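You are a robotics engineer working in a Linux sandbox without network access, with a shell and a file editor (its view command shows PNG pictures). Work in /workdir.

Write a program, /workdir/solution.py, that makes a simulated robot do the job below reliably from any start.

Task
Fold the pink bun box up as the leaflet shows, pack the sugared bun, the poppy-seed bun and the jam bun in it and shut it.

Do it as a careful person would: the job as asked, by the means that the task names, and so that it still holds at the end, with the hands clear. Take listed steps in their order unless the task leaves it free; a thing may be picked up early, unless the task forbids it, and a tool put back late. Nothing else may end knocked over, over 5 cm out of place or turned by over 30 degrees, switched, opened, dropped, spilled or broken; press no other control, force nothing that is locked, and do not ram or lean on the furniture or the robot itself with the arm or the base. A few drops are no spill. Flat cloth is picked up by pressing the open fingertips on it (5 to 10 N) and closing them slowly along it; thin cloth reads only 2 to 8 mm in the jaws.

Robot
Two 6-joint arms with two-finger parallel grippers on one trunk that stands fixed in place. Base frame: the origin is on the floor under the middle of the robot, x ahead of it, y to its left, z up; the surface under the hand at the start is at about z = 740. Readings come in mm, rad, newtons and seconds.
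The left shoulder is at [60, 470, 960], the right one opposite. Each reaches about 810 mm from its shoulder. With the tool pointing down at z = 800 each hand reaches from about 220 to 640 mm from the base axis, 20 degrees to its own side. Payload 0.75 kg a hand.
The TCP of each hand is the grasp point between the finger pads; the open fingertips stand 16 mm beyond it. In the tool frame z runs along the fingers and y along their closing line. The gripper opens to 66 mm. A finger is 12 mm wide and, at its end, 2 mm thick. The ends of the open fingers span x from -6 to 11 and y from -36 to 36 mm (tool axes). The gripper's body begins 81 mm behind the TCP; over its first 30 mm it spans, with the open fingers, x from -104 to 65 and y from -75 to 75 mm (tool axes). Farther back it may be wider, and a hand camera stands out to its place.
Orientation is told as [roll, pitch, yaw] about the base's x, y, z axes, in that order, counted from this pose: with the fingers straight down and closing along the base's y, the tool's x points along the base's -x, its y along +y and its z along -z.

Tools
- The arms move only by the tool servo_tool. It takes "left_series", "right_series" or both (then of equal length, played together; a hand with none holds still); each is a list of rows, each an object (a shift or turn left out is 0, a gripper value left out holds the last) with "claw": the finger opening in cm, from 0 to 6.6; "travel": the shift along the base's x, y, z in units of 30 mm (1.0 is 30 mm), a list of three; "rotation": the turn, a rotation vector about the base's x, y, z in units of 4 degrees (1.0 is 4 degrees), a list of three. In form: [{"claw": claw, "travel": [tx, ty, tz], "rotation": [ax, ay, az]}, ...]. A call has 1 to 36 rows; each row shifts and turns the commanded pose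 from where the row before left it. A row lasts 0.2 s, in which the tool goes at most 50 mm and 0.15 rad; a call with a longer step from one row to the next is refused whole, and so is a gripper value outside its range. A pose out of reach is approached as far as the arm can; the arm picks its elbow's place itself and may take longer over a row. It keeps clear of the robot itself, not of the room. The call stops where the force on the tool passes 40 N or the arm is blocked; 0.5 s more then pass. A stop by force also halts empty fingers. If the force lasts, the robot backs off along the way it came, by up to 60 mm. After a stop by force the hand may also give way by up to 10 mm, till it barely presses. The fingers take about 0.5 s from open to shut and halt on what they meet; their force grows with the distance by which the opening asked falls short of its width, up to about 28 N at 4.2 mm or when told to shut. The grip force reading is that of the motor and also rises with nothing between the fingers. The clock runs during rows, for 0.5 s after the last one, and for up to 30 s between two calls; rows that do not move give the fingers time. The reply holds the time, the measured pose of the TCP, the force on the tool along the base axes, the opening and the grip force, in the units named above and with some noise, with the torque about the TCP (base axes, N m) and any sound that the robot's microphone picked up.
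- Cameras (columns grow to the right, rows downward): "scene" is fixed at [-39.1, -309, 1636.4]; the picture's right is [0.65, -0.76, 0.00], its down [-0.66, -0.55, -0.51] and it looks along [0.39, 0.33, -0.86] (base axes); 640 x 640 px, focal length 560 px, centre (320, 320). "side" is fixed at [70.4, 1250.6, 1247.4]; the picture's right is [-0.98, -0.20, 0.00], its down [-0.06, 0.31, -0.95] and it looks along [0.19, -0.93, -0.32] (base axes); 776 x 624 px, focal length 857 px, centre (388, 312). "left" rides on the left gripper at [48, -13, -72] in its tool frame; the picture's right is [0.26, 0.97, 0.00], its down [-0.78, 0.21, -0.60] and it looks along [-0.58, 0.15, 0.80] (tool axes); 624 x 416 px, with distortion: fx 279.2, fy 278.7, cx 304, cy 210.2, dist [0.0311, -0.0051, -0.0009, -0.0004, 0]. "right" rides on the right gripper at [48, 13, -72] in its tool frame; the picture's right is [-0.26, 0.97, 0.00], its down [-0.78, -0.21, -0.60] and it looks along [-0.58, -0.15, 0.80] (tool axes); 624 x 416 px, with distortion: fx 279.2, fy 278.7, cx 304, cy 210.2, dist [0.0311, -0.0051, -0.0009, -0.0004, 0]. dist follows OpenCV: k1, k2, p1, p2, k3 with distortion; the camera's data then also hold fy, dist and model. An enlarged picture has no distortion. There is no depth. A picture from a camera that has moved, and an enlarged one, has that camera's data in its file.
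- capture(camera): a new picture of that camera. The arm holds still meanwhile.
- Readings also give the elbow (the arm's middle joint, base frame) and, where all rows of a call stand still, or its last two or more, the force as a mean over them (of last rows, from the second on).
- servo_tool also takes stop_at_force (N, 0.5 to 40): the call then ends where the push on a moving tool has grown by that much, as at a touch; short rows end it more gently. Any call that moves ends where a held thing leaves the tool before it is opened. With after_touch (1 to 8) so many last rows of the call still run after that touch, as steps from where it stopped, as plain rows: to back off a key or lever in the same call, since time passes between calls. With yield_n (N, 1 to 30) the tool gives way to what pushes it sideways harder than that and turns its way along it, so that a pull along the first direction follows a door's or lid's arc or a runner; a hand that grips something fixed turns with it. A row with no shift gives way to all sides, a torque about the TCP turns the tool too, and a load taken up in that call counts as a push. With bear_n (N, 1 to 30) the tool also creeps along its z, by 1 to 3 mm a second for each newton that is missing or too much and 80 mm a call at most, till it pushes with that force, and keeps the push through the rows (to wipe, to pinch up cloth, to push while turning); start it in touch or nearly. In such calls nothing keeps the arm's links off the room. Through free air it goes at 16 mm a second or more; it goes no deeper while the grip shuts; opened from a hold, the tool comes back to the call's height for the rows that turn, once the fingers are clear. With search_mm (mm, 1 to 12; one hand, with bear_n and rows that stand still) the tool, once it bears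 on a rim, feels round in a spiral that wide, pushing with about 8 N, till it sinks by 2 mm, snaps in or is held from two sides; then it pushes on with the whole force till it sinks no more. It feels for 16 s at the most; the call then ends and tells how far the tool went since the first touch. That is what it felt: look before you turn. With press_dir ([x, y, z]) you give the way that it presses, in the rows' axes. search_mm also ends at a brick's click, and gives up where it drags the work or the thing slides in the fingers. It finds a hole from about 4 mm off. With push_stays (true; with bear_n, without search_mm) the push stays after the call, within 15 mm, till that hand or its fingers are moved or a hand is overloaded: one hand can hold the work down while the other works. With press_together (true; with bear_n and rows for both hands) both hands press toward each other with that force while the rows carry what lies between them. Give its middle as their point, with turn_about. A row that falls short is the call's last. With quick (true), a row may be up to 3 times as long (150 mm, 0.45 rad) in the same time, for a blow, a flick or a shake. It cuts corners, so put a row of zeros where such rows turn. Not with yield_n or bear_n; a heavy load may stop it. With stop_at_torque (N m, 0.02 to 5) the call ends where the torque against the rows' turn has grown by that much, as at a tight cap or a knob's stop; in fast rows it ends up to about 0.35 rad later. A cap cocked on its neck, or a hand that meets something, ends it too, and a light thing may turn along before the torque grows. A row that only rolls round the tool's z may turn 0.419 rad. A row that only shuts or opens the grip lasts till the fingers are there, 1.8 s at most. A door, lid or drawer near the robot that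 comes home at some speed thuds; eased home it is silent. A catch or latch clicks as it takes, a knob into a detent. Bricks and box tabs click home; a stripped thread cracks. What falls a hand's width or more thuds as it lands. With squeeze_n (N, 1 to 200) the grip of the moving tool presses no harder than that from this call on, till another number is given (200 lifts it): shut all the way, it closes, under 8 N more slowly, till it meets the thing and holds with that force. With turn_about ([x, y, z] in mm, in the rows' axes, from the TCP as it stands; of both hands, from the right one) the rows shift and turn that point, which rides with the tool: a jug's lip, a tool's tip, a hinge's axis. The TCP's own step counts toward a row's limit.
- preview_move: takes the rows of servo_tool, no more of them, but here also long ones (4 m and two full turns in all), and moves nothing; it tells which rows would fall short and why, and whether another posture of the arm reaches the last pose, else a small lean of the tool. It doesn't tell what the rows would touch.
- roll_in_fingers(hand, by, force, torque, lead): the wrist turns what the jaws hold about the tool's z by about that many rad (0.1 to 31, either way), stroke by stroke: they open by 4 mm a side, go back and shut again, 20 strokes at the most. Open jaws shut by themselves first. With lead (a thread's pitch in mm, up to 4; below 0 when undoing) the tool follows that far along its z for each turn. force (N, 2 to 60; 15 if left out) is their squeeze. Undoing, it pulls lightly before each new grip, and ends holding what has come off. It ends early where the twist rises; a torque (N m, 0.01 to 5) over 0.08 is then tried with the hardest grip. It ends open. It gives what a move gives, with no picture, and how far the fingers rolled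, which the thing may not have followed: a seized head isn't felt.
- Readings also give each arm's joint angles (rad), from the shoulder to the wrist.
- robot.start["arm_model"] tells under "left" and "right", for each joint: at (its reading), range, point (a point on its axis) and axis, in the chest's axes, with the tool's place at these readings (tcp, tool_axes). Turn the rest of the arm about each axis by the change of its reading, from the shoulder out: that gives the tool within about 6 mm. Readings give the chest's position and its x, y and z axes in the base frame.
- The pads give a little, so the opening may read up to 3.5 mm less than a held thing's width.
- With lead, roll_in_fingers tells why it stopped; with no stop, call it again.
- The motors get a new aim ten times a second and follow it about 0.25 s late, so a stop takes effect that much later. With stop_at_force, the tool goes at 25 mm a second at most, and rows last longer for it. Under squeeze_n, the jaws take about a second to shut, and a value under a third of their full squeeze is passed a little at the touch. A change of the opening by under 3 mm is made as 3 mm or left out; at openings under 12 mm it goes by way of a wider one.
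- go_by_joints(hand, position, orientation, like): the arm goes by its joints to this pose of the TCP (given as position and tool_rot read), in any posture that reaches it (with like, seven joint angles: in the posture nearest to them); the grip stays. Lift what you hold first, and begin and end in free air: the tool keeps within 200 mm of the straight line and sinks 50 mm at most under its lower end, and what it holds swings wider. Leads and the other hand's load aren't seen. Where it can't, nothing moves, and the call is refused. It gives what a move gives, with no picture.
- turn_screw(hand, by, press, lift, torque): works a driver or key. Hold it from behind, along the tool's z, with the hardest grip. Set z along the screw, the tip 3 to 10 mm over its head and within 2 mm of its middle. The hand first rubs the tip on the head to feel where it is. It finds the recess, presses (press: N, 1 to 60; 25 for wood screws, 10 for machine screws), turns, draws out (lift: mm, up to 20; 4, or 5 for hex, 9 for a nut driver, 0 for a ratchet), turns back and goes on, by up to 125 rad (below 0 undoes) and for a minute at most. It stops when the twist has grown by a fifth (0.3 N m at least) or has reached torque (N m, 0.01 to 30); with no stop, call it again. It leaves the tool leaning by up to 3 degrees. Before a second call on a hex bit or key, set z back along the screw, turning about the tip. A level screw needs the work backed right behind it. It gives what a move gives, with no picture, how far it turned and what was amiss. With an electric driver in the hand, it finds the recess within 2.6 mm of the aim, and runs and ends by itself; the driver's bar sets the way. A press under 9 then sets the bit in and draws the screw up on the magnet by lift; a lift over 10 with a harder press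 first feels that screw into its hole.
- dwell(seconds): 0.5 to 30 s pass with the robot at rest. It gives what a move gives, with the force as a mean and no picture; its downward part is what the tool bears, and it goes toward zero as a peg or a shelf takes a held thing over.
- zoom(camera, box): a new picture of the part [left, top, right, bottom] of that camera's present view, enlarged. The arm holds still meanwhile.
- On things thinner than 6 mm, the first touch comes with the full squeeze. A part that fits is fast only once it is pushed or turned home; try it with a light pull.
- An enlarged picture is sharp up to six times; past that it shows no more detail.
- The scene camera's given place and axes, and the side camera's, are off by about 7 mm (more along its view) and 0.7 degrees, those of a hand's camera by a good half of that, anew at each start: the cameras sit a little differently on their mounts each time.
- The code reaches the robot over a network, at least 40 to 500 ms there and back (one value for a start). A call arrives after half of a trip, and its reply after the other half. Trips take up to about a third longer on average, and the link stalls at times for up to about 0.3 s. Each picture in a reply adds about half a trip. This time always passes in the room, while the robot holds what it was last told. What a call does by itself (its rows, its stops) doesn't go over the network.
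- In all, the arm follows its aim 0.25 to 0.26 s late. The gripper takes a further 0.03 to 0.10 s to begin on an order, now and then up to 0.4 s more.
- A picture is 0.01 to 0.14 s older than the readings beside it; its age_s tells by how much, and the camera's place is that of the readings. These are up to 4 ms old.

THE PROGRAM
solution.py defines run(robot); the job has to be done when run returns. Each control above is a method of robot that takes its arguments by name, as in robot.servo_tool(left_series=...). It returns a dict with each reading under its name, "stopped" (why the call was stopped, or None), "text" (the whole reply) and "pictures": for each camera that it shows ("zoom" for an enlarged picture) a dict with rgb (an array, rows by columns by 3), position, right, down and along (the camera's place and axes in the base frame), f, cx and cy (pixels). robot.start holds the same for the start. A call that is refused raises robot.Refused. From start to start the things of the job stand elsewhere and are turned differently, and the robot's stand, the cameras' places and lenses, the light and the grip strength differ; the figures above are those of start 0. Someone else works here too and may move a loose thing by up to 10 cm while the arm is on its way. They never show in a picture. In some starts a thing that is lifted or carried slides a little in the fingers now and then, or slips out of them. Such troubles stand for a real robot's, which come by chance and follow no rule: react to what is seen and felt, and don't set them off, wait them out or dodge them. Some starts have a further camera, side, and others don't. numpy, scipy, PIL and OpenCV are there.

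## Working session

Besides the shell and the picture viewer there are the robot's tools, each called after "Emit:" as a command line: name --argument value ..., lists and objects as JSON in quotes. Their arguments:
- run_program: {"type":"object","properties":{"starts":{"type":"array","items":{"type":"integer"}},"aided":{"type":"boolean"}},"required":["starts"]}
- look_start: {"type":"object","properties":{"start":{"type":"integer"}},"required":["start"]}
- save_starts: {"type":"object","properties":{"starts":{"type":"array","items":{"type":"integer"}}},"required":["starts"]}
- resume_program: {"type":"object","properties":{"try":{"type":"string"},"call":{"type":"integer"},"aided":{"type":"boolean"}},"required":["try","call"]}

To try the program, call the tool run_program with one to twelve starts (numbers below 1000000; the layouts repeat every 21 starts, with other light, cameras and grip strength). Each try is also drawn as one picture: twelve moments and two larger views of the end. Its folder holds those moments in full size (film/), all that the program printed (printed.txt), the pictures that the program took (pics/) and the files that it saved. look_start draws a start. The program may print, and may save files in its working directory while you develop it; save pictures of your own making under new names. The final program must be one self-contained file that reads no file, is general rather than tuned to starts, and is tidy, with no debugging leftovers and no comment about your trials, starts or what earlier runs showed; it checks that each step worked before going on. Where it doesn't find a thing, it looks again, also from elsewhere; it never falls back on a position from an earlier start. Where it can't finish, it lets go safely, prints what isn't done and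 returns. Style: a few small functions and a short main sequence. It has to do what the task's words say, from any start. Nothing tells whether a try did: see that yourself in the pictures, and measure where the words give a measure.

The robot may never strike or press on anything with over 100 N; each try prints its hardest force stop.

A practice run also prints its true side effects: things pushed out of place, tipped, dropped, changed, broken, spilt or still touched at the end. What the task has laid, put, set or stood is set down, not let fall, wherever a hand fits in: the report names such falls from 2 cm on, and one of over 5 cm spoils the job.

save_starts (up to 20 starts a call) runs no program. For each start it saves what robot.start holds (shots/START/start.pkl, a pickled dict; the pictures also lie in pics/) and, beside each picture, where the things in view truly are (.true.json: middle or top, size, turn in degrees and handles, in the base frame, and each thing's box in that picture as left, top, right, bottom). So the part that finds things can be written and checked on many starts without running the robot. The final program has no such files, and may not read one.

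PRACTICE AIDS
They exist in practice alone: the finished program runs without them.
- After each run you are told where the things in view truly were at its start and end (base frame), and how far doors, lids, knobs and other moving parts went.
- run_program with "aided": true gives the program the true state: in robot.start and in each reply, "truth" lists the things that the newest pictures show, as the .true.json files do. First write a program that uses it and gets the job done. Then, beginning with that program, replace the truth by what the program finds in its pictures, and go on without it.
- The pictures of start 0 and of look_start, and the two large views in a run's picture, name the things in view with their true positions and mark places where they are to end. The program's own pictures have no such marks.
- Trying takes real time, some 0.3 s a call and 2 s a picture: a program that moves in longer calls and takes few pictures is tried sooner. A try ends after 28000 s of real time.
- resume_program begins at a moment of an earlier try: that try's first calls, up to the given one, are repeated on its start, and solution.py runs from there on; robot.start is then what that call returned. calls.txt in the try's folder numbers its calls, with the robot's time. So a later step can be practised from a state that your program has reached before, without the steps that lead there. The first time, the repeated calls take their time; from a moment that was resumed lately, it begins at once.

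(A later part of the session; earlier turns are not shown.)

View /workdir/pics/leaf.png

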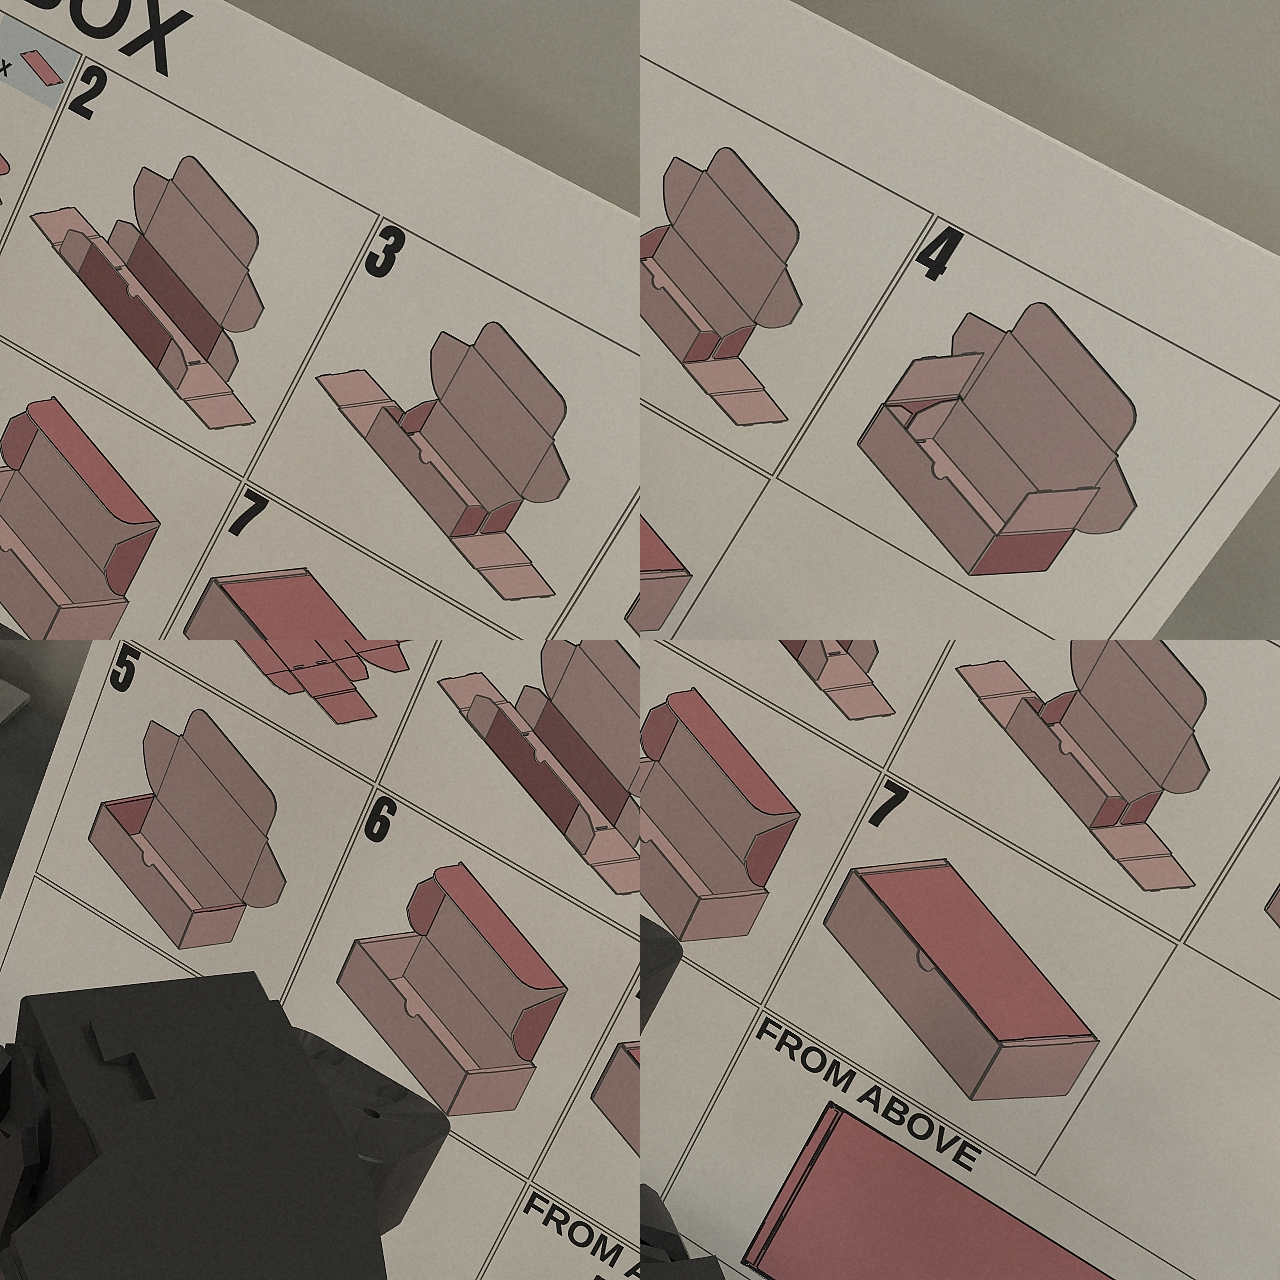

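View /workdir/pics/all.png

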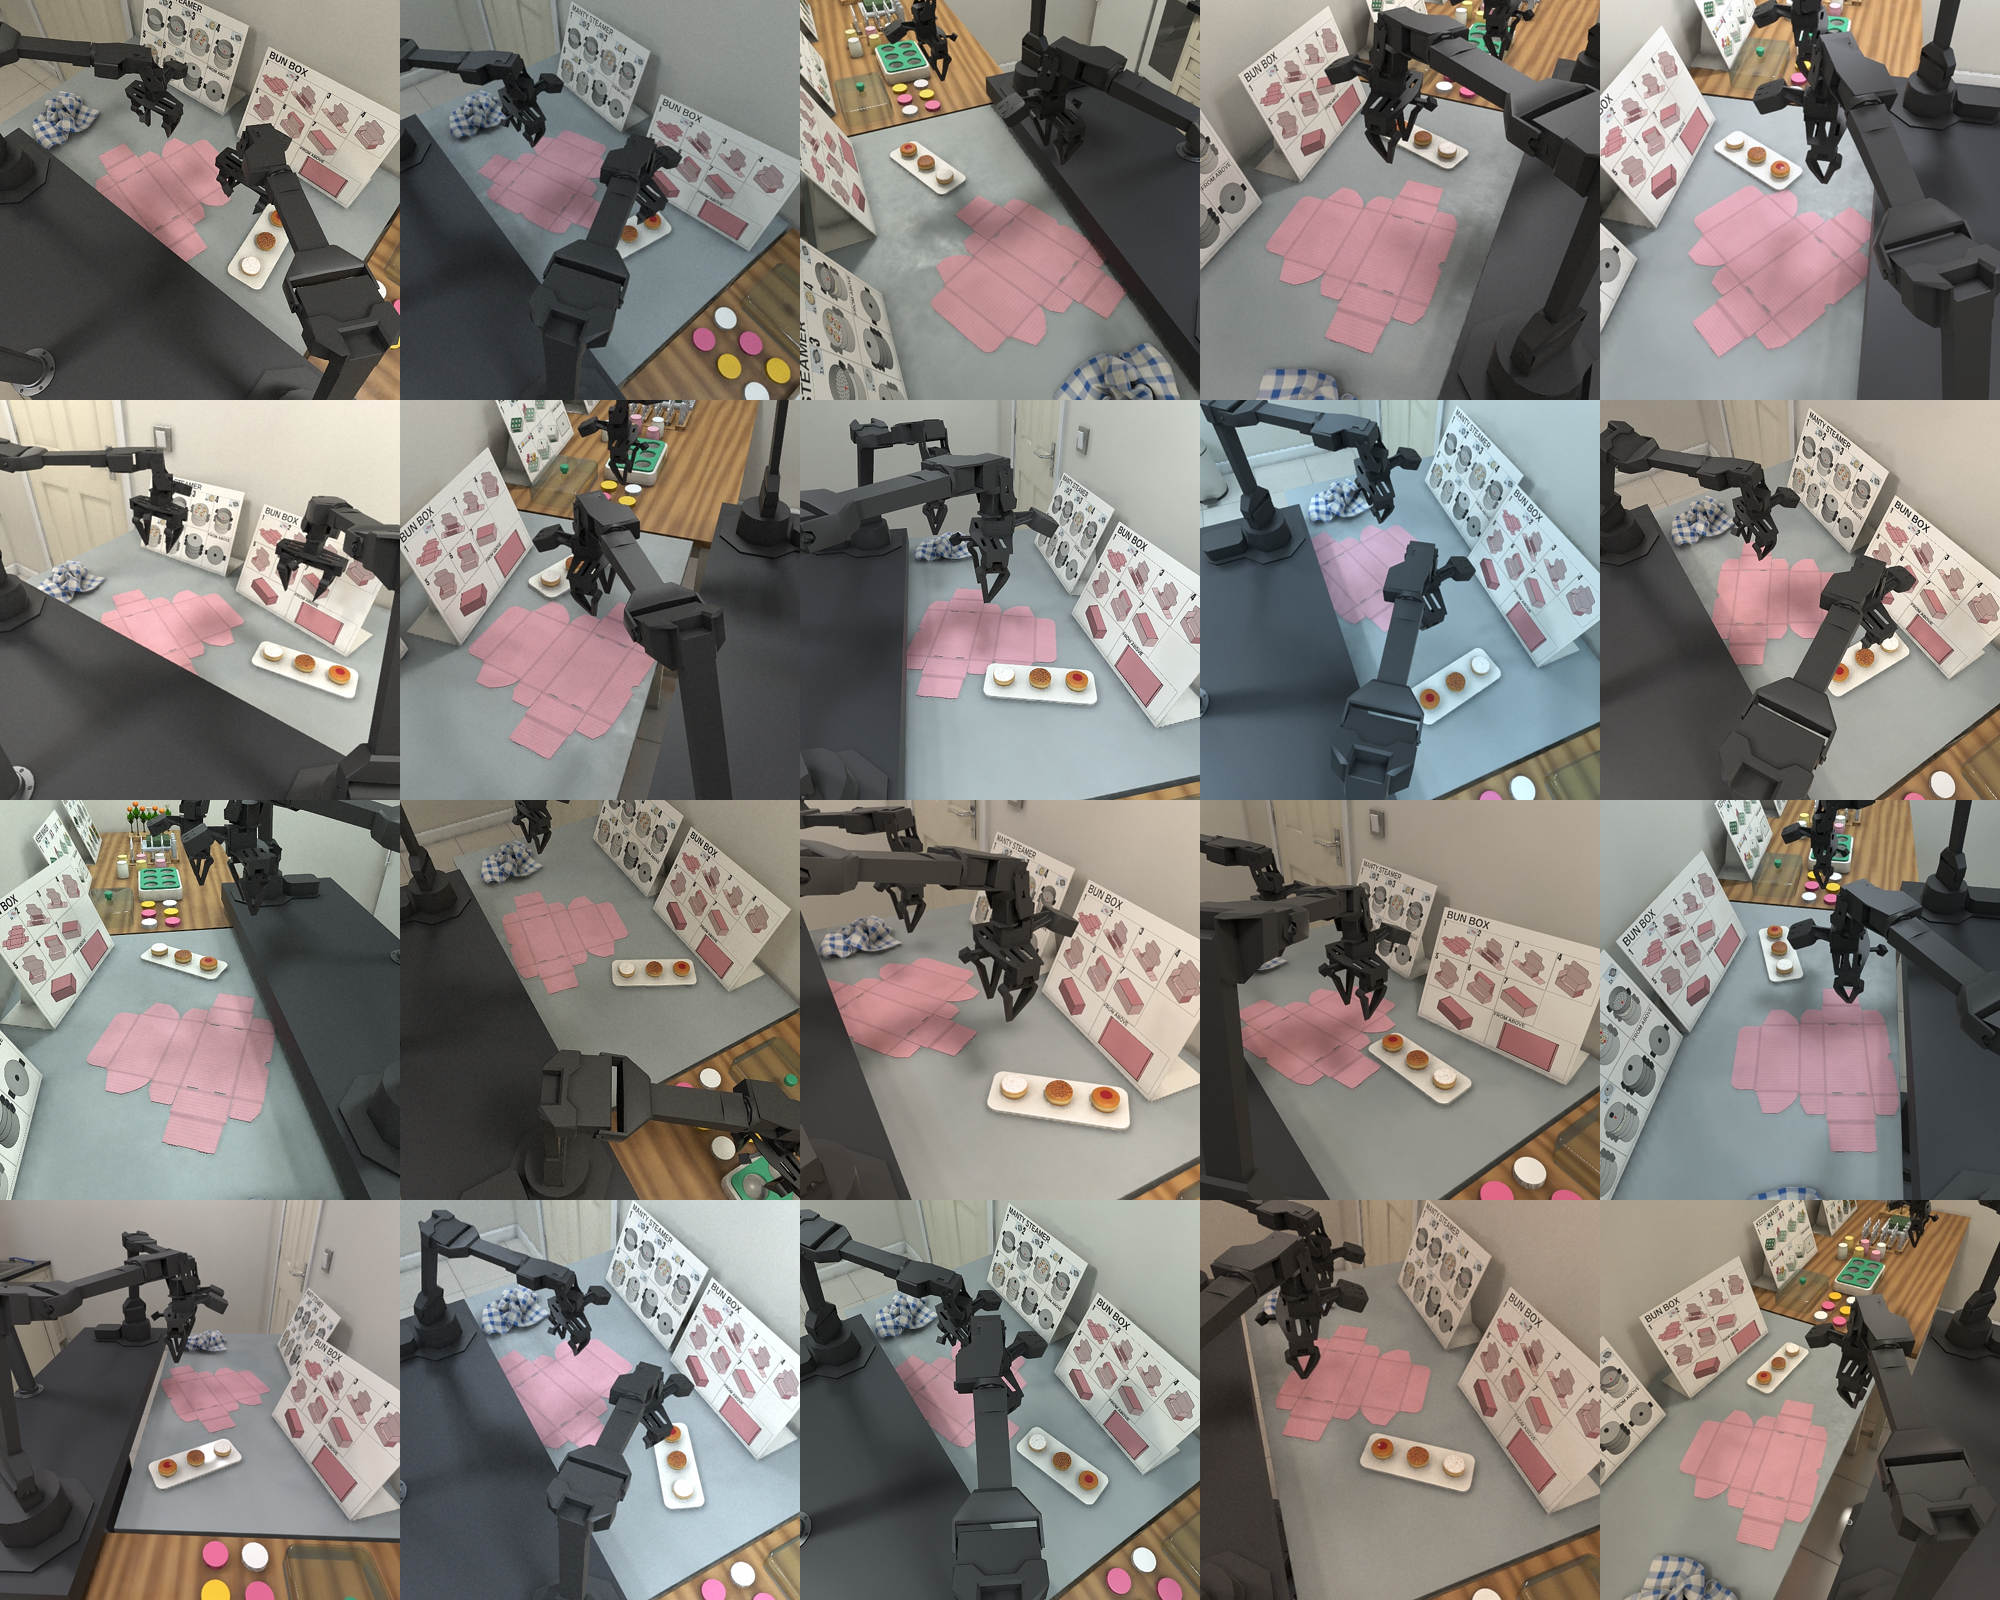

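```bash
cd /workdir; pip list 2>/dev/null; which gcc g++ cc clang ffmpeg; free -g; python3 - <<'E'
import json,glob,pickle
import numpy as np
acc={}
for s in range(20):
    d={}
    for f in glob.glob(f'shots/{s}/pics/*.true.json'):
        for t in json.load(open(f))['things']: d[t['name']]=t
    b=d['pink bun box']; a=np.radians(b['yaw']+90); R=np.array([[np.cos(a),-np.sin(a),0],[np.sin(a),np.cos(a),0],[0,0,1]])
    for n,t in d.items():
        if n.startswith('pink'):
            for k in ('centre','top','pivot'):
                if k in t: acc.setdefault((n,k),[]).append((np.array(t[k])-b['centre'])@R)
            if 'handles' in t: acc.setdefault((n,'handle'),[]).append((np.array(t['handles'][0])-b['centre'])@R)
            if 'axis' in t: acc.setdefault((n,'axis'),[]).append((np.array(t['axis']))@R)
            if 'shut_open' in t: acc.setdefault((n,'shut'),[]).append(t['shut_open'])
    st=pickle.load(open(f'shots/{s}/start.pkl','rb'))
    print(s,st['left_position'],st['right_position'],st['chest position'],list(st['pictures']), st['arm_model']['left']['point'][1], [ (n,d[n]['centre'],d[n].get('size')) for n in d if 'leaf' in n])
for k in sorted(acc): print(k,len(acc[k]),np.mean(acc[k],0).round(1))
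E
```

```text
               total        used        free      shared  buff/cache   available
Mem:               3           0           3           0           0           3
Swap:              0           0           0
0 [375.8, 181.1, 970.2] [329.1, -127.1, 982.4] [-0.1, -0.1, 959.8] ['scene', 'right', 'left', 'side'] [60.0, 470.0, 0.0] []
1 [343.4, 82.0, 1024.6] [416.5, -240.0, 991.9] [0.1, 0.1, 960.1] ['scene', 'right', 'left', 'side'] [60.0, 470.0, 0.0] []
2 [284.1, 52.6, 1044.9] [402.8, -372.5, 1025.4] [-0.0, -0.1, 960.1] ['scene', 'right', 'left', 'side'] [60.0, 470.0, 0.0] []
3 [364.9, 275.7, 1051.6] [276.4, -84.3, 1061.9] [0.0, -0.0, 959.9] ['scene', 'right', 'left', 'side'] [60.0, 470.0, 0.0] []
4 [285.5, 47.3, 1073.4] [350.4, -227.3, 1069.0] [-0.2, -0.0, 959.9] ['scene', 'right', 'left', 'side'] [60.0, 470.0, 0.0] []
5 [329.6, 127.3, 1023.7] [432.7, -217.1, 967.3] [-0.0, 0.2, 960.0] ['scene', 'right', 'left', 'side'] [60.0, 470.0, 0.0] [('bun box leaflet', [653.0, -151.0, 883.0], [420.0, 145.0, 287.0])]
6 [346.3, 66.0, 990.5] [421.4, -416.7, 984.8] [-0.0, 0.0, 960.0] ['scene', 'right', 'left', 'side'] [60.0, 470.0, 0.0] []
7 [284.9, 47.8, 1060.6] [354.1, -221.4, 1046.9] [0.1, -0.0, 960.3] ['scene', 'right', 'left', 'side'] [60.0, 470.0, 0.0] []
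8 [343.9, 237.9, 1057.0] [348.4, -45.6, 984.6] [-0.1, 0.1, 960.1] ['scene', 'right', 'left', 'side'] [60.0, 470.0, 0.0] []
9 [347.3, 63.3, 1003.3] [415.5, -252.9, 1000.2] [0.0, 0.0, 960.2] ['scene', 'right', 'left', 'side'] [60.0, 470.0, 0.0] []
10 [262.6, 122.3, 1073.6] [321.4, -146.5, 1033.8] [-0.1, 0.0, 959.9] ['scene', 'right', 'left', 'side'] [60.0, 470.0, 0.0] []
11 [371.2, 313.7, 1043.0] [368.9, -656.2, 968.3] [-0.1, 0.1, 960.1] ['scene', 'right', 'left', 'side'] [60.0, 470.0, 0.0] []
12 [351.4, 27.1, 985.6] [386.9, -338.9, 985.7] [0.1, 0.1, 960.2] ['scene', 'right', 'left', 'side'] [60.0, 470.0, 0.0] []
13 [330.0, 124.4, 984.3] [366.3, -198.8, 974.0] [0.2, -0.2, 960.0] ['scene', 'right', 'left', 'side'] [60.0, 470.0, 0.0] []
14 [336.8, 105.1, 1007.9] [430.1, -314.1, 992.2] [0.0, -0.1, 959.9] ['scene', 'right', 'left', 'side'] [60.0, 470.0, 0.0] []
15 [324.7, 140.8, 1010.9] [320.8, -148.3, 1059.6] [0.0, -0.1, 959.9] ['scene', 'right', 'left', 'side'] [60.0, 470.0, 0.0] []
16 [336.3, 109.3, 993.3] [361.2, -208.6, 971.7] [-0.1, 0.1, 960.1] ['scene', 'right', 'left', 'side'] [60.0, 470.0, 0.0] []
17 [324.8, 139.1, 996.4] [275.2, -87.9, 1073.8] [0.1, 0.0, 959.8] ['scene', 'right', 'left', 'side'] [60.0, 470.0, 0.0] []
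18 [396.7, 129.2, 969.6] [305.9, -177.9, 1060.8] [-0.2, 0.1, 960.0] ['scene', 'right', 'left', 'side'] [60.0, 470.0, 0.0] []
19 [260.6, 127.3, 1071.9] [336.3, -704.2, 1025.8] [0.1, -0.1, 960.0] ['scene', 'right', 'left', 'side'] [60.0, 470.0, 0.0] []
('pink bun box', 'centre') 20 [0. 0. 0.]
('pink bun box back wall', 'axis') 19 [ 0. -1.  0.]
('pink bun box back wall', 'centre') 19 [84.6  0.2  0. ]
('pink bun box back wall', 'pivot') 19 [53.6 -0.   0. ]
('pink bun box back wall', 'shut') 19 [90.  0.]
('pink bun box front wall', 'axis') 18 [-0.  1.  0.]
('pink bun box front wall', 'centre') 18 [-84.2   0.    0. ]
('pink bun box front wall', 'pivot') 18 [-53.4  -0.1   0. ]
('pink bun box front wall', 'shut') 18 [90.  0.]
('pink bun box inside', 'top') 20 [4.2 0.  1. ]
('pink bun box left back ear', 'axis') 15 [1. 0. 0.]
('pink bun box left back ear', 'centre') 15 [ 82.9 127.    0. ]
('pink bun box left back ear', 'handle') 15 [ 79.  144.7   0. ]
('pink bun box left back ear', 'pivot') 15 [ 84.8 103.4   0. ]
('pink bun box left back ear', 'shut') 15 [90.  0.]
('pink bun box left front ear', 'axis') 13 [1. 0. 0.]
('pink bun box left front ear', 'centre') 13 [-83. 127.   0.]
('pink bun box left front ear', 'handle') 13 [-79.2 144.8   0. ]
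('pink bun box left front ear', 'pivot') 13 [-85.  103.3   0. ]
('pink bun box left front ear', 'shut') 13 [90.  0.]
('pink bun box left inner wall', 'axis') 1 [1. 0. 0.]
('pink bun box left inner wall', 'centre') 1 [ -1.7 202.8   0. ]
('pink bun box left inner wall', 'handle') 1 [ -2.  226.4   0. ]
('pink bun box left inner wall', 'pivot') 1 [ -1.  173.2   0. ]
('pink bun box left inner wall', 'shut') 1 [90.  0.]
('pink bun box left lid wing', 'axis') 1 [1. 0. 0.]
('pink bun box left lid wing', 'centre') 1 [168.6 121.4   0. ]
('pink bun box left lid wing', 'handle') 1 [179.6 143.7   0. ]
('pink bun box left lid wing', 'pivot') 1 [167.2  98.4   0. ]
('pink bun box left lid wing', 'shut') 1 [90.  0.]
('pink bun box left outer wall', 'axis') 16 [1. 0. 0.]
('pink bun box left outer wall', 'centre') 16 [ -0.2 137.1   0. ]
('pink bun box left outer wall', 'pivot') 16 [-1.000e-01  1.057e+02  0.000e+00]
('pink bun box left outer wall', 'shut') 16 [90.  0.]
('pink bun box left wall top', 'axis') 9 [1. 0. 0.]
('pink bun box left wall top', 'centre') 9 [ -0.2 170.3   0. ]
('pink bun box left wall top', 'pivot') 9 [-1.000e-01  1.679e+02  0.000e+00]
('pink bun box left wall top', 'shut') 9 [90.  0.]
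('pink bun box lid', 'axis') 11 [ 0. -1.  0.]
('pink bun box lid', 'centre') 11 [168.    0.2   0. ]
('pink bun box lid', 'pivot') 11 [115.4   0.2   0. ]
('pink bun box lid', 'shut') 11 [90.  0.]
('pink bun box right back ear', 'axis') 16 [-1. -0.  0.]
('pink bun box right back ear', 'centre') 16 [  82.8 -127.1    0. ]
('pink bun box right back ear', 'handle') 16 [  79.  -144.9    0. ]
('pink bun box right back ear', 'pivot') 16 [  84.9 -103.6    0. ]
('pink bun box right back ear', 'shut') 16 [90.  0.]
('pink bun box right front ear', 'axis') 17 [-1. -0.  0.]
('pink bun box right front ear', 'centre') 17 [ -82.9 -126.9    0. ]
('pink bun box right front ear', 'handle') 17 [ -78.9 -145.     0. ]
('pink bun box right front ear', 'pivot') 17 [ -84.9 -103.4    0. ]
('pink bun box right front ear', 'shut') 17 [90.  0.]
('pink bun box right inner wall', 'axis') 10 [-1. -0.  0.]
('pink bun box right inner wall', 'centre') 10 [   0.3 -203.1    0. ]
('pink bun box right inner wall', 'handle') 10 [ 1.00e-01 -2.26e+02  0.00e+00]
('pink bun box right inner wall', 'pivot') 10 [   0.  -172.7    0. ]
('pink bun box right inner wall', 'shut') 10 [90.  0.]
('pink bun box right lid wing', 'axis') 9 [-1. -0.  0.]
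('pink bun box right lid wing', 'centre') 9 [ 169.1 -120.8    0. ]
('pink bun box right lid wing', 'handle') 9 [ 179.4 -143.3    0. ]
('pink bun box right lid wing', 'pivot') 9 [167.1 -97.4   0. ]
('pink bun box right lid wing', 'shut') 9 [90.  0.]
('pink bun box right outer wall', 'axis') 18 [-1. -0.  0.]
('pink bun box right outer wall', 'centre') 18 [   0.2 -137.1    0. ]
('pink bun box right outer wall', 'pivot') 18 [  -0.  -105.8    0. ]
('pink bun box right outer wall', 'shut') 18 [90.  0.]
('pink bun box right wall top', 'axis') 17 [-1. -0.  0.]
('pink bun box right wall top', 'centre') 17 [ 1.000e-01 -1.704e+02  0.000e+00]
('pink bun box right wall top', 'pivot') 17 [ 1.000e-01 -1.678e+02  0.000e+00]
('pink bun box right wall top', 'shut') 17 [90.  0.]
('pink bun box tuck flap', 'axis') 2 [ 0. -1.  0.]
('pink bun box tuck flap', 'centre') 2 [248.5   1.    0. ]
('pink bun box tuck flap', 'handle') 2 [268.4   1.1   0. ]
('pink bun box tuck flap', 'pivot') 2 [220.    0.7   0. ]
('pink bun box tuck flap', 'shut') 2 [90.  0.]which: no gcc in (/usr/local/sbin:/usr/local/bin:/usr/sbin:/usr/bin:/sbin:/bin)
which: no g++ in (/usr/local/sbin:/usr/local/bin:/usr/sbin:/usr/bin:/sbin:/bin)
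which: no cc in (/usr/local/sbin:/usr/local/bin:/usr/sbin:/usr/bin:/sbin:/bin)
which: no clang in (/usr/local/sbin:/usr/local/bin:/usr/sbin:/usr/bin:/sbin:/bin)
which: no ffmpeg in (/usr/local/sbin:/usr/local/bin:/usr/sbin:/usr/bin:/sbin:/bin)
```

```bash
cd /workdir; cat > solution.py <<'E'
import numpy as np, time, os
from PIL import Image
def proj(p,c):
    d=np.array(p)-c['position']
    return np.array([c['cx']+c['f']*(d@c['right'])/(d@c['along']), c['cy']+c['f']*(d@c['down'])/(d@c['along'])])
def run(robot):
    print(os.getcwd(), os.path.exists('/workdir/shots'))
    side=robot.start['pictures']['side']
    def shot(r,n):
        p=proj(np.array(r['left_position'])+[0,0,70],side)
        z=robot.zoom(camera='side',box=[int(p[0]-110),int(p[1]-90),int(p[0]+110),int(p[1]+90)])
        Image.fromarray(z['pictures']['zoom']['rgb']).save(n+'.png')
    t=time.time()
    r=robot.servo_tool(left_series=[{'travel':[0.2,1,-0.2]}]*10)
    print(time.time()-t, r.keys(), r['pictures'].keys()); print(r['text'])
    shot(r,'g0')
    t=time.time()
    r=robot.servo_tool(left_series=[{'rotation':[0,0,2]}]*11+[{'rotation':[0,0,0.5]}])
    print(time.time()-t); print(r['text'])
    shot(r,'g1')
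    r=robot.servo_tool(left_series=[{'claw':0}]*3)
    print(r['text'])
    shot(r,'g2')
    r=robot.capture(camera='left')
    print(r['text'])
    t=time.time()
    r=robot.preview_move(left_series=[{'travel':[0,0,-3]},{'travel':[20,0,0]}])
    print(time.time()-t, r)
    r=robot.dwell(seconds=0.5)
    print(r)
E
```

```text
(no output)
```

Emit:
run_program --starts '[0]' --aided true

```text
start 0: the program ran to its end; ended at 10 s after 9 calls; force stops 0; side effects: none; picture: runs/003_start0/film.png
truly, at the start (base frame, mm): pink bun box middle [282.0, 162.0, 741.0], turned -104.0 degrees; sugared bun middle [297.0, -202.0, 762.0], turned 97.0 degrees; pink bun box inside top [286.0, 162.0, 742.0], turned -104.0 degrees; poppy-seed bun middle [381.0, -192.0, 762.0], turned 167.0 degrees; jam bun middle [465.0, -182.0, 762.0], turned -123.0 degrees; pink bun box back wall middle [364.0, 142.0, 741.0], turned to -0.0 degrees (shut 90.0, open 0.0); pink bun box lid middle [445.0, 122.0, 741.0], turned to -0.0 degrees (shut 90.0, open 0.0); pink bun box left back ear middle [393.0, 266.0, 741.0], turned to 0.0 degrees (shut 90.0, open 0.0); bun platter middle [381.0, -192.0, 745.0], turned -83.0 degrees; pink bun box left lid wing middle [475.0, 239.0, 741.0], turned to 0.0 degrees (shut 90.0, open 0.0); pink bun box left outer wall middle [315.0, 295.0, 741.0], turned to -0.0 degrees (shut 90.0, open 0.0); pink bun box right inner wall middle [233.0, -35.0, 741.0], turned to 0.0 degrees (shut 90.0, open 0.0); pink bun box right back ear middle [332.0, 19.0, 741.0], turned to 0.0 degrees (shut 90.0, open 0.0); pink bun box left wall top middle [323.0, 328.0, 741.0], turned to 0.0 degrees (shut 90.0, open 0.0); pink bun box tuck flap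 middle [523.0, 103.0, 741.0], turned to -0.0 degrees (shut 90.0, open 0.0); pink bun box right wall top middle [241.0, -3.0, 741.0], turned to 0.0 degrees (shut 90.0, open 0.0)
truly, at the end (base frame, mm): pink bun box middle [282.0, 162.0, 741.0], turned -104.0 degrees; sugared bun middle [297.0, -202.0, 762.0], turned 97.0 degrees; pink bun box inside top [286.0, 162.0, 742.0], turned -104.0 degrees; poppy-seed bun middle [381.0, -192.0, 762.0], turned 167.0 degrees; jam bun middle [465.0, -182.0, 762.0], turned -123.0 degrees; pink bun box left inner wall middle [331.0, 360.0, 741.0], turned to 0.0 degrees (shut 90.0, open 0.0); checked towel middle [319.0, 622.0, 760.0], its own corners [[289.0, 691.0, 741.0], [413.0, 641.0, 741.0], [435.0, 547.0, 741.0], [216.0, 602.0, 742.0]], 22% lying open; bun platter middle [381.0, -192.0, 745.0], turned -83.0 degrees; pink bun box left wall top middle [323.0, 328.0, 741.0], turned to 0.0 degrees (shut 90.0, open 0.0); pink bun box right inner wall middle [233.0, -35.0, 741.0], turned to 0.0 degrees (shut 90.0, open 0.0); pink bun box left back ear middle [393.0, 266.0, 741.0], turned to 0.0 degrees (shut 90.0, open 0.0); pink bun box left outer wall middle [315.0, 295.0, 741.0], turned to -0.0 degrees (shut 90.0, open 0.0); pink bun box right back ear middle [332.0, 19.0, 741.0], turned to 0.0 degrees (shut 90.0, open 0.0); pink bun box right wall top middle [241.0, -3.0, 741.0], turned to 0.0 degrees (shut 90.0, open 0.0); pink bun box right lid wing middle [417.0, 4.0, 741.0], turned to 0.0 degrees (shut 90.0, open 0.0); pink bun box right outer wall middle [249.0, 30.0, 741.0], turned to -0.0 degrees (shut 90.0, open 0.0)
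truly, parts that move: pink bun box back wall turns from 90 (shut) to 0 (open) degrees: -0 at the start, -0 to -0 on the way, -0 at the end; pink bun box lid turns from 90 (shut) to 0 (open) degrees: -0 at the start, -0 to -0 on the way, -0 at the end; pink bun box left back ear turns from 90 (shut) to 0 (open) degrees: 0 at the start, 0 to 0 on the way, 0 at the end; pink bun box left lid wing turns from 90 (shut) to 0 (open) degrees: 0 at the start, 0 to 0 on the way, 0 at the end; pink bun box left outer wall turns from 90 (shut) to 0 (open) degrees: -0 at the start, -0 to -0 on the way, -0 at the end; pink bun box right inner wall turns from 90 (shut) to 0 (open) degrees: 0 at the start, 0 to 0 on the way, 0 at the end; pink bun box right back ear turns from 90 (shut) to 0 (open) degrees: 0 at the start, 0 to 0 on the way, 0 at the end; pink bun box left wall top turns from 90 (shut) to 0 (open) degrees: 0 at the start, 0 to 0 on the way, 0 at the end
74.0]}, {'name': 'jam bun', 'centre': [465.0, -182.0, 762.0], 'size': [51.0, 50.0, 24.0], 'yaw': -123.0, 'tilt': 0, 'foot_top_z': [750.0, 774.0]}, {'name': 'pink bun box left inner wall', 'centre': [331.0, 360.0, 741.0], 'handles': [[337.0, 382.0, 741.0]], 'moves': 'turns', 'axis': [0.97, -0.24, 0.0], 'pivot': [324.0, 330.0, 741.0], 'now': 0.0, 'shut_open': [90.0, 0.0]}, {'name': 'checked towel', 'centre': [319.0, 622.0, 760.0], 'corners': [[244.0, 669.0, 763.0], [206.0, 537.0, 756.0], [435.0, 547.0, 741.0], [390.0, 706.0, 741.0]], 'top_z': 807.0, 'own_corners': [[289.0, 691.0, 741.0], [413.0, 641.0, 741.0], [435.0, 547.0, 741.0], [216.0, 602.0, 742.0]], 'lies_open': 0.22}, {'name': 'bun platter', 'centre': [381.0, -192.0, 745.0], 'size': [104.0, 260.0, 10.0], 'yaw': -83.0, 'tilt': 0, 'foot_top_z': [740.0, 750.0]}, {'name':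 'pink bun box left wall top', 'centre': [323.0, 328.0, 741.0], 'moves': 'turns', 'axis': [0.97, -0.24, 0.0], 'pivot': [322.0, 325.0, 741.0], 'now': 0.0, 'shut_open': [90.0, 0.0]}, {'name': 'pink bun box right inner wall', 'centre': [233.0, -35.0, 741.0], 'handles': [[227.0, -57.0, 741.0]], 'moves': 'turns', 'axis': [-0.97, 0.24, 0.0], 'pivot': [240.0, -5.0, 741.0], 'now': 0.0, 'shut_open': [90.0, 0.0]}, {'name': 'pink bun box left back ear', 'centre': [393.0, 266.0, 741.0], 'handles': [[394.0, 284.0, 741.0]], 'moves': 'turns', 'axis': [0.97, -0.24, 0.0], 'pivot': [389.0, 242.0, 741.0], 'now': 0.0, 'shut_open': [90.0, 0.0]}, {'name': 'pink bun box left outer wall', 'centre': [315.0, 295.0, 741.0], 'moves': 'turns', 'axis': [0.97, -0.24, 0.0], 'pivot': [307.0, 265.0, 741.0], 'now': -0.0, 'shut_open': [90.0, 0.0]}, {'name': 'pink bun box right back ear', 'centre': [332.0, 19.0, 741.0], 'handles': [[324.0, 3.0, 741.0]], 'moves': 'turns', 'axis': [-0.97, 0.24, 0.0], 'pivot': [339.0, 42.0, 741.0], 'now': 0.0, 'shut_open': [90.0, 0.0]}, {'name': 'pink bun box right wall top', 'centre': [241.0, -3.0, 741.0], 'moves': 'turns', 'axis': [-0.97, 0.24, 0.0], 'pivot': [241.0, 0.0, 741.0], 'now': 0.0, 'shut_open': [90.0, 0.0]}, {'name': 'pink bun box right lid wing', 'centre': [417.0, 4.0, 741.0], 'handles': [[421.0, -20.0, 741.0]], 'moves': 'turns', 'axis': [-0.97, 0.24, 0.0], 'pivot': [420.0, 27.0, 741.0], 'now': 0.0, 'shut_open': [90.0, 0.0]}, {'name': 'pink bun box right outer wall', 'centre': [249.0, 30.0, 741.0], 'moves': 'turns', 'axis': [-0.97, 0.24, 0.0], 'pivot': [256.0, 60.0, 741.0], 'now': -0.0, 'shut_open': [90.0, 0.0]}], 'pictures': {}}
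```

```bash
cd /workdir; cut -c1-500 runs/003_start0/printed.txt | grep -v '^right\|^chest'; cat runs/003_start0/calls.txt; python3 - <<'E'
from PIL import Image
ims=[Image.open(f'runs/003_start0/g{i}.png') for i in range(3)]+[Image.open('runs/003_start0/pics/007_left.png')]
W=Image.new('RGB',(776*2,640*2))
for i,m in enumerate(ims): W.paste(m,((i%2)*776,(i//2)*640))
W.save('pics/a.png')
E
ls runs/003_start0/pics
```

```text
/workdir/runs/003_start0 True
0.8289773464202881 dict_keys(['stopped', 'text', 'time', 'left_position', 'left_tool_rot', 'left_wrist_force', 'left_ft_torque', 'left_width', 'left_grip_force', 'left_joint angles', 'left_elbow', 'right_position', 'right_tool_rot', 'right_wrist_force', 'right_ft_torque', 'right_width', 'right_grip_force', 'right_joint angles', 'right_elbow', "left joints allow a turn about the tool's z of", 'chest position', 'chest axes', 'truth', 'pictures']) dict_keys([])
time: 2.6
left_position: [433.6, 479.8, 913.7]
left_tool_rot: [0.0, 0.014, 0.002]
left_wrist_force: [0.0, 0.0, 1.6]
left_ft_torque: [-0.02, 0.08, 0.05]
left_width: 66.0
left_grip_force: 0.1
left_joint angles: [-0.026, 0.164, 0.0, 1.868, 0.0, 1.126, -0.024]
left_elbow: [167.0, 473.0, 1246.0]
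left joints allow a turn about the tool's z of: [2.967, -2.967]
1.0688128471374512
time: 6.2
left_position: [432.9, 480.4, 913.1]
left_tool_rot: [0.019, -0.002, 1.562]
left_wrist_force: [-2.2, 0.1, 1.0]
left_ft_torque: [-0.04, 0.07, -0.03]
left_width: 66.0
left_grip_force: 0.1
left_joint angles: [-0.026, 0.166, 0.0, 1.866, -0.002, 1.129, 1.536]
left_elbow: [167.8, 472.9, 1245.9]
left joints allow a turn about the tool's z of: [4.538, -1.396]
time: 8.3
left_position: [432.6, 480.2, 912.6]
left_tool_rot: [0.021, -0.001, 1.565]
left_wrist_force: [-2.1, 1.6, 0.1]
left_mean force: [-2.44, 0.27, 0.32]
left_ft_torque: [0.04, 0.02, 0.0]
left_width: 0.0
left_grip_force: 21.1
left_joint angles: [-0.026, 0.168, 0.0, 1.866, -0.002, 1.131, 1.539]
left_elbow: [169.0, 473.2, 1246.1]
left joints allow a turn about the tool's z of: [4.538, -1.396]
taken
0.1387159824371338 {'stopped': None, 'text': 'left hand would fall short: row 2 (row 2: joint 2 at its end (1 is at the shoulder); short by 375.0 mm and 0.0 rad; no clear posture reaches the last pose from here)', 'left hand would fall short': 'row 2 (row 2: joint 2 at its end (1 is at the shoulder); short by 375.0 mm and 0.0 rad; no clear posture reaches the last pose from here)', 'truth': [{'name': 'pink bun box', 'centre': [282.0, 162.0, 741.0], 'size': [211.0, 107.0, 2.0], 'yaw': -104.0, 'ti
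{'stopped': None, 'text': 'time: 10.3\nleft_position: [432.8, 480.1, 912.6]\nleft_tool_rot: [0.021, -0.001, 1.565]\nleft_wrist_force: [-2.5, 0.6, 0.5]\nleft_mean force: [-2.27, -0.28, 0.04]\nleft_ft_torque: [0.0, 0.01, -0.02]\nleft_width: 0.0\nleft_grip_force: 21.3\nleft_joint angles: [-0.026, 0.168, 0.0, 1.866, -0.002, 1.131, 1.539]\nleft_elbow: [169.0, 473.2, 1246.1]\nright_position: [329.1, -126.8, 982.0]\nright_tool_rot: [-0.014, 0.012, 0.004]\nright_wrist_force: [1.6, 1.5, 0.2]\nright_mean 
1 2.6 s servo_tool
2 2.8 s zoom
3 6.2 s servo_tool
4 6.3 s zoom
5 8.3 s servo_tool
6 8.4 s zoom
7 8.9 s capture
8 9.1 s preview_move
9 10.3 s dwell
000_left.json
000_left.png
000_right.json
000_right.png
000_scene.json
000_scene.png
000_side.json
000_side.png
002_zoom.json
002_zoom.png
005_zoom.json
005_zoom.png
007_zoom.json
007_zoom.png
008_left.json
008_left.pngTraceback (most recent call last):
  File "<stdin>", line 2, in <module>
    fp = builtins.open(filename, "rb")
FileNotFoundError: [Errno 2] No such file or directory: 'runs/003_start0/pics/007_left.png'
```

```bash
cd /workdir; cat > mont.py <<'E'
import sys
from PIL import Image, ImageDraw
def mont(files,out='pics/a.png',cols=None,w=None):
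    ims=[Image.open(f).convert('RGB') for f in files]
    n=len(ims); cols=cols or (1 if n==1 else 2 if n<=4 else 3 if n<=9 else 4)
    w=w or min(max(m.width for m in ims),1600//cols)
    ims=[m.resize((w,int(m.height*w/m.width)),Image.LANCZOS) for m in ims]
    rows=[ims[i:i+cols] for i in range(0,n,cols)]
    W=Image.new('RGB',(w*cols,sum(max(m.height for m in r) for r in rows)))
    y=0;k=0
    for r in rows:
        for i,m in enumerate(r):
            ImageDraw.Draw(m).text((4,4),files[k].split('/')[-1],fill=(255,255,0));k+=1
            W.paste(m,(i*w,y))
        y+=max(m.height for m in r)
    W.save(out)
if __name__=='__main__':
    a=sys.argv[1:];kw={}
    while a[0].startswith('-'):
        k=a.pop(0);v=a.pop(0)
        if k=='-c':kw['cols']=int(v)
        if k=='-w':kw['w']=int(v)
        if k=='-o':kw['out']=v
    mont(a,**kw)
E
python3 mont.py runs/003_start0/g?.png runs/003_start0/pics/008_left.png
```

```text
(no output)
```

View /workdir/pics/a.png

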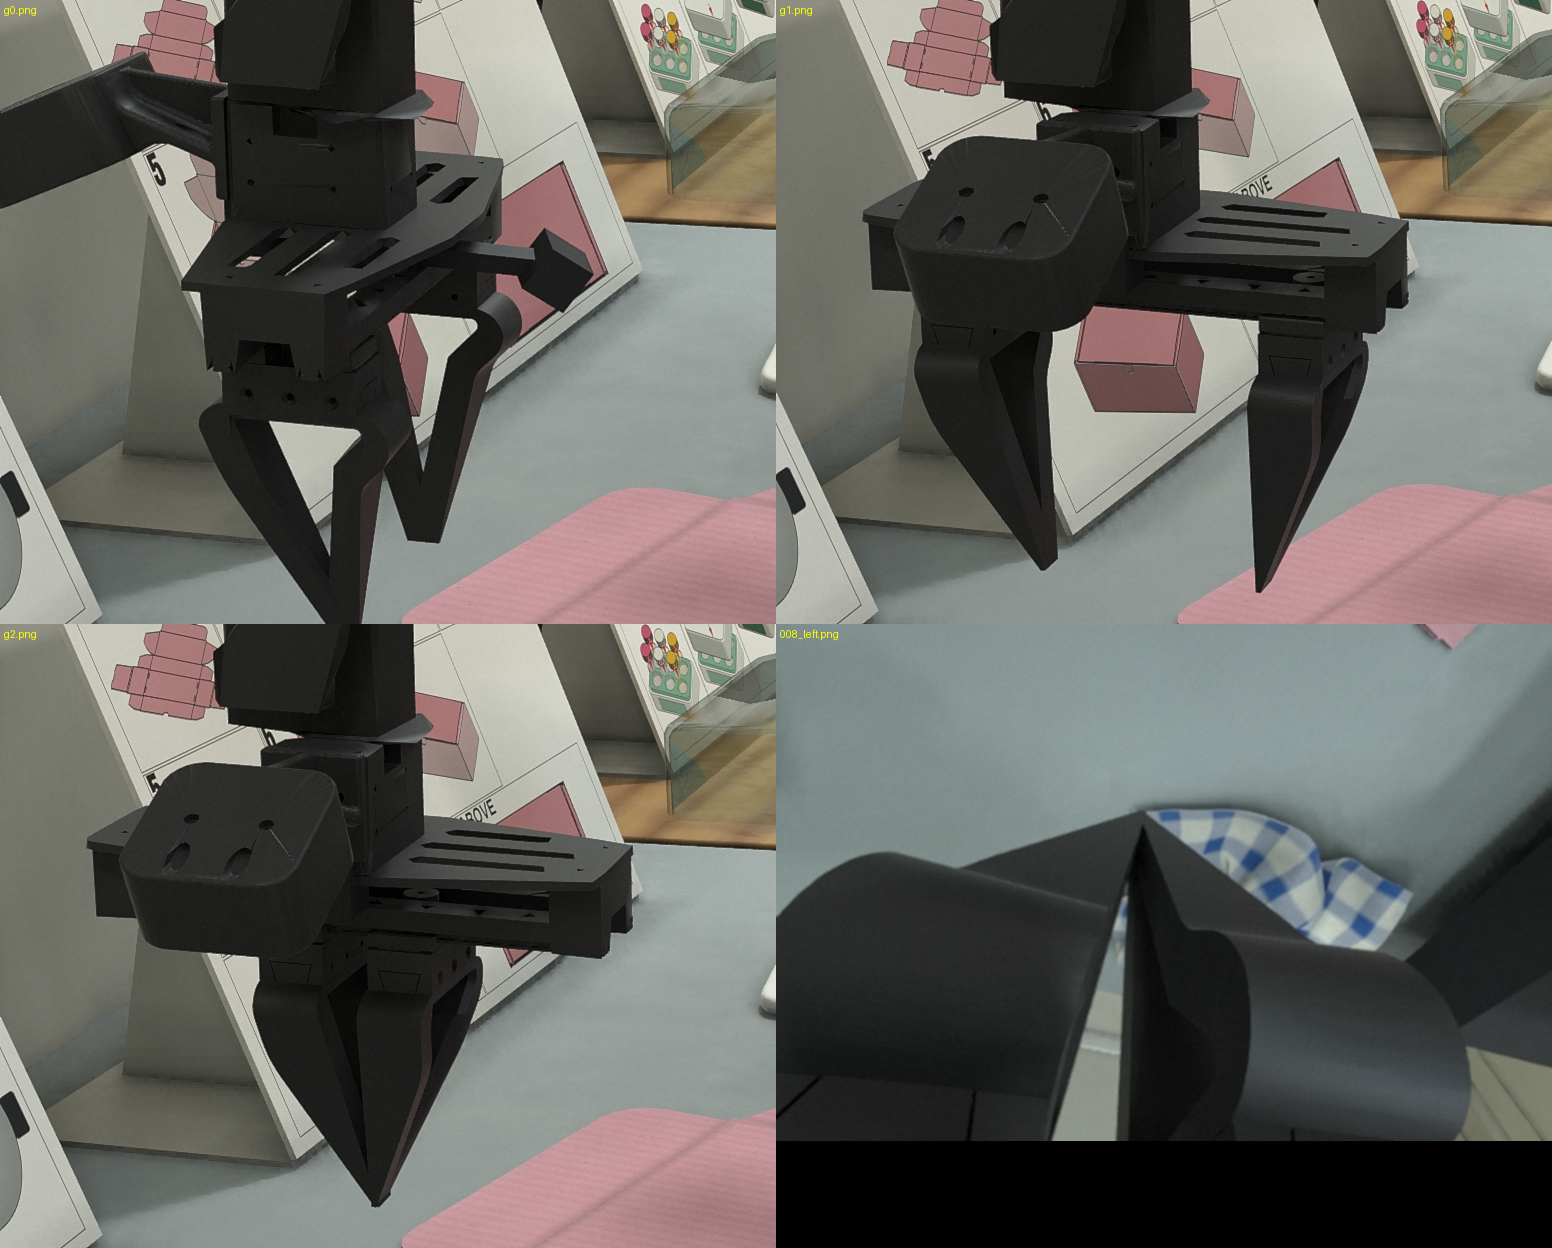

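```bash
mkdir -p /workdir/dev; cd /workdir; cat > dev/lib0.py <<'E'
import numpy as np, pickle, time
import cv2
from PIL import Image
from scipy.spatial.transform import Rotation as Rot
np.set_printoptions(precision=1,suppress=True,linewidth=200)
R0=np.diag([-1.,1.,-1.])
def rv(v): return Rot.from_rotvec(v).as_matrix()
def lg(R): return Rot.from_matrix(R).as_rotvec()
def Rx(d): return rv([np.radians(d),0,0])
def Ry(d): return rv([0,np.radians(d),0])
def Rz(d): return rv([0,0,np.radians(d)])
def A(*a): return np.array(a,float)
def proj(p,c):
    d=np.array(p)-c['position']
    return np.array([c['cx']+c['f']*(d@c['right'])/(d@c['along']), c['cy']+c['f']*(d@c['down'])/(d@c['along'])]).T
LOG=open('log.txt','w')
def log(*a): print(*a,file=LOG,flush=True)
class Bot:
    def __init__(s,robot):
        s.r=robot; s.last=robot.start; s.n=0; s.truth={}; s.cams=dict(robot.start.get('pictures',{})); s.calls=0
        s.cmd={h:s.pose(h) for h in ('left','right')}
        s.note(robot.start)
    def note(s,r):
        if 'left_position' in r: s.last=r
        for t in r.get('truth',[]): s.truth[t['name'].replace('pink bun box','').strip() or 'box']=t
        s.fresh=[t['name'].replace('pink bun box','').strip() for t in r.get('truth',[])]
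        return r
    def pose(s,h):
        return np.array(s.last[h+'_position']), Rot.from_euler('xyz',s.last[h+'_tool_rot']).as_matrix()@R0
    def force(s,h): return np.array(s.last.get(h+'_mean force',s.last[h+'_wrist_force']))
    def rows(s,h,path,step,turn):
        p,R=s.cmd[h]; out=[]
        for w in path:
            q,Q=w[0],w[1]; claw=w[2] if len(w)>2 else None
            d=lg(Q@R.T); n=max(1,int(np.ceil(max(np.linalg.norm(q-p)/step,np.linalg.norm(d)/turn))))
            for i in range(n):
                row={'travel':list((q-p)/n/30),'rotation':list(np.degrees(d)/n/4)}
                if claw is not None: row['claw']=claw/10
                out.append(row)
            p,R=np.array(q,float),Q
        s.cmd[h]=(p,R)
        return out
    def go(s,left=None,right=None,step=30,turn=0.12,rest=0,**kw):
        ser={h+'_series':s.rows(h,p if isinstance(p,list) else [p],step,turn) for h,p in (('left',left),('right',right)) if p is not None}
        n=max(map(len,ser.values()))+rest
        for v in ser.values(): v+= [{'travel':[0,0,0]}]*(n-len(v))
        for i in range(0,n,36):
            r=s.note(s.r.servo_tool(**{k:v[i:i+36] for k,v in ser.items()},**kw)); s.calls+=1
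            if r['stopped']:
                log('STOP',r['stopped'])
                for k in ser: s.cmd[k[:-7]]=s.pose(k[:-7])
                break
        if 'sound' in r['text'] or 'heard' in r['text']: log([l for l in r['text'].split('\n') if 'sound' in l or 'heard' in l])
        return r
    def st(s,tag,*hs):
        for h in hs or ('left','right'):
            p,R=s.pose(h)
            log(f'{tag} t={s.last["time"]} {h} p',p,'p-cmd',p-s.cmd[h][0],'dR',np.degrees(lg(R@s.cmd[h][1].T)),'F',s.force(h),'w',s.last[h+'_width'])
    def cap(s,cam,name=None):
        r=s.note(s.r.capture(camera=cam)); pic=r['pictures'][cam]; s.cams[cam]=pic
        if name: s.save(name,pic)
        return pic
    def save(s,name,pic):
        s.n+=1
        Image.fromarray(pic['rgb']).save(f'v{s.n:02d}_{name}.png')
        pickle.dump(dict(pic=pic,read={k:v for k,v in s.last.items() if k!='pictures'},truth=dict(s.truth)),open(f'v{s.n:02d}_{name}.pkl','wb'))
    def zoom(s,cam,p,half,name):
        c=s.cams[cam]; u=proj(p,c); k=half*c['f']/((np.array(p)-c['position'])@c['along']); H,W=c['rgb'].shape[:2]
        b=[int(max(0,u[0]-k)),int(max(0,u[1]-k*H/W)),int(min(W,u[0]+k)),int(min(H,u[1]+k*H/W))]
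        r=s.note(s.r.zoom(camera=cam,box=b)); s.save(name,r['pictures']['zoom'])
    def frame(s):
        b=s.truth['box']; return np.array(b['centre'])*[1,1,0]+[0,0,740], Rz(b['yaw']+90)
    def hinges(s,tag=''):
        b=s.truth['box']
        log(tag,'box',b['centre'],b['yaw'],b['tilt'],{k:t['now'] for k,t in s.truth.items() if 'now' in t and abs(t['now'])>0.5 and k in s.fresh})
E
cat > dev/e1.py <<'E'
def run(robot):
    B=Bot(robot); o,F=B.frame()
    B.go(left=(A(330,470,1000),R0),right=(A(330,-400,1000),R0)); B.st('a')
    B.zoom('scene',o+F@A(80,0,0),290,'all')
    for n,(u,v) in dict(a=(0,130),b=(0,-130),c=(170,70),d=(170,-70),e=(-50,0)).items(): B.zoom('scene',o+F@A(u,v,0),130,n)
    for h,sg in (('left',1),('right',-1)):
        for k,(u,v,z,R) in enumerate([(0,0,220,R0),(0,0,220,Ry(25)@R0),(-30,0,120,R0),(0,100*sg,150,Rz(-90*sg)@R0),(0,100*sg,150,Rx(-35*sg)@R0),(0,100*sg,150,Rx(-35*sg)@Rz(90*sg)@R0),(60,0,150,Rz(120*sg)@R0),(0,0,220,R0)]):
            B.go(**{h:(o+F@A(u,v,z),F@R)},rest=2); B.st(k,h); B.cap(h,h+str(k))
        B.go(**{h:(A(330,400*sg,1000),R0)})
E
cat dev/lib0.py dev/e1.py > solution.py
```

```text
(no output)
```

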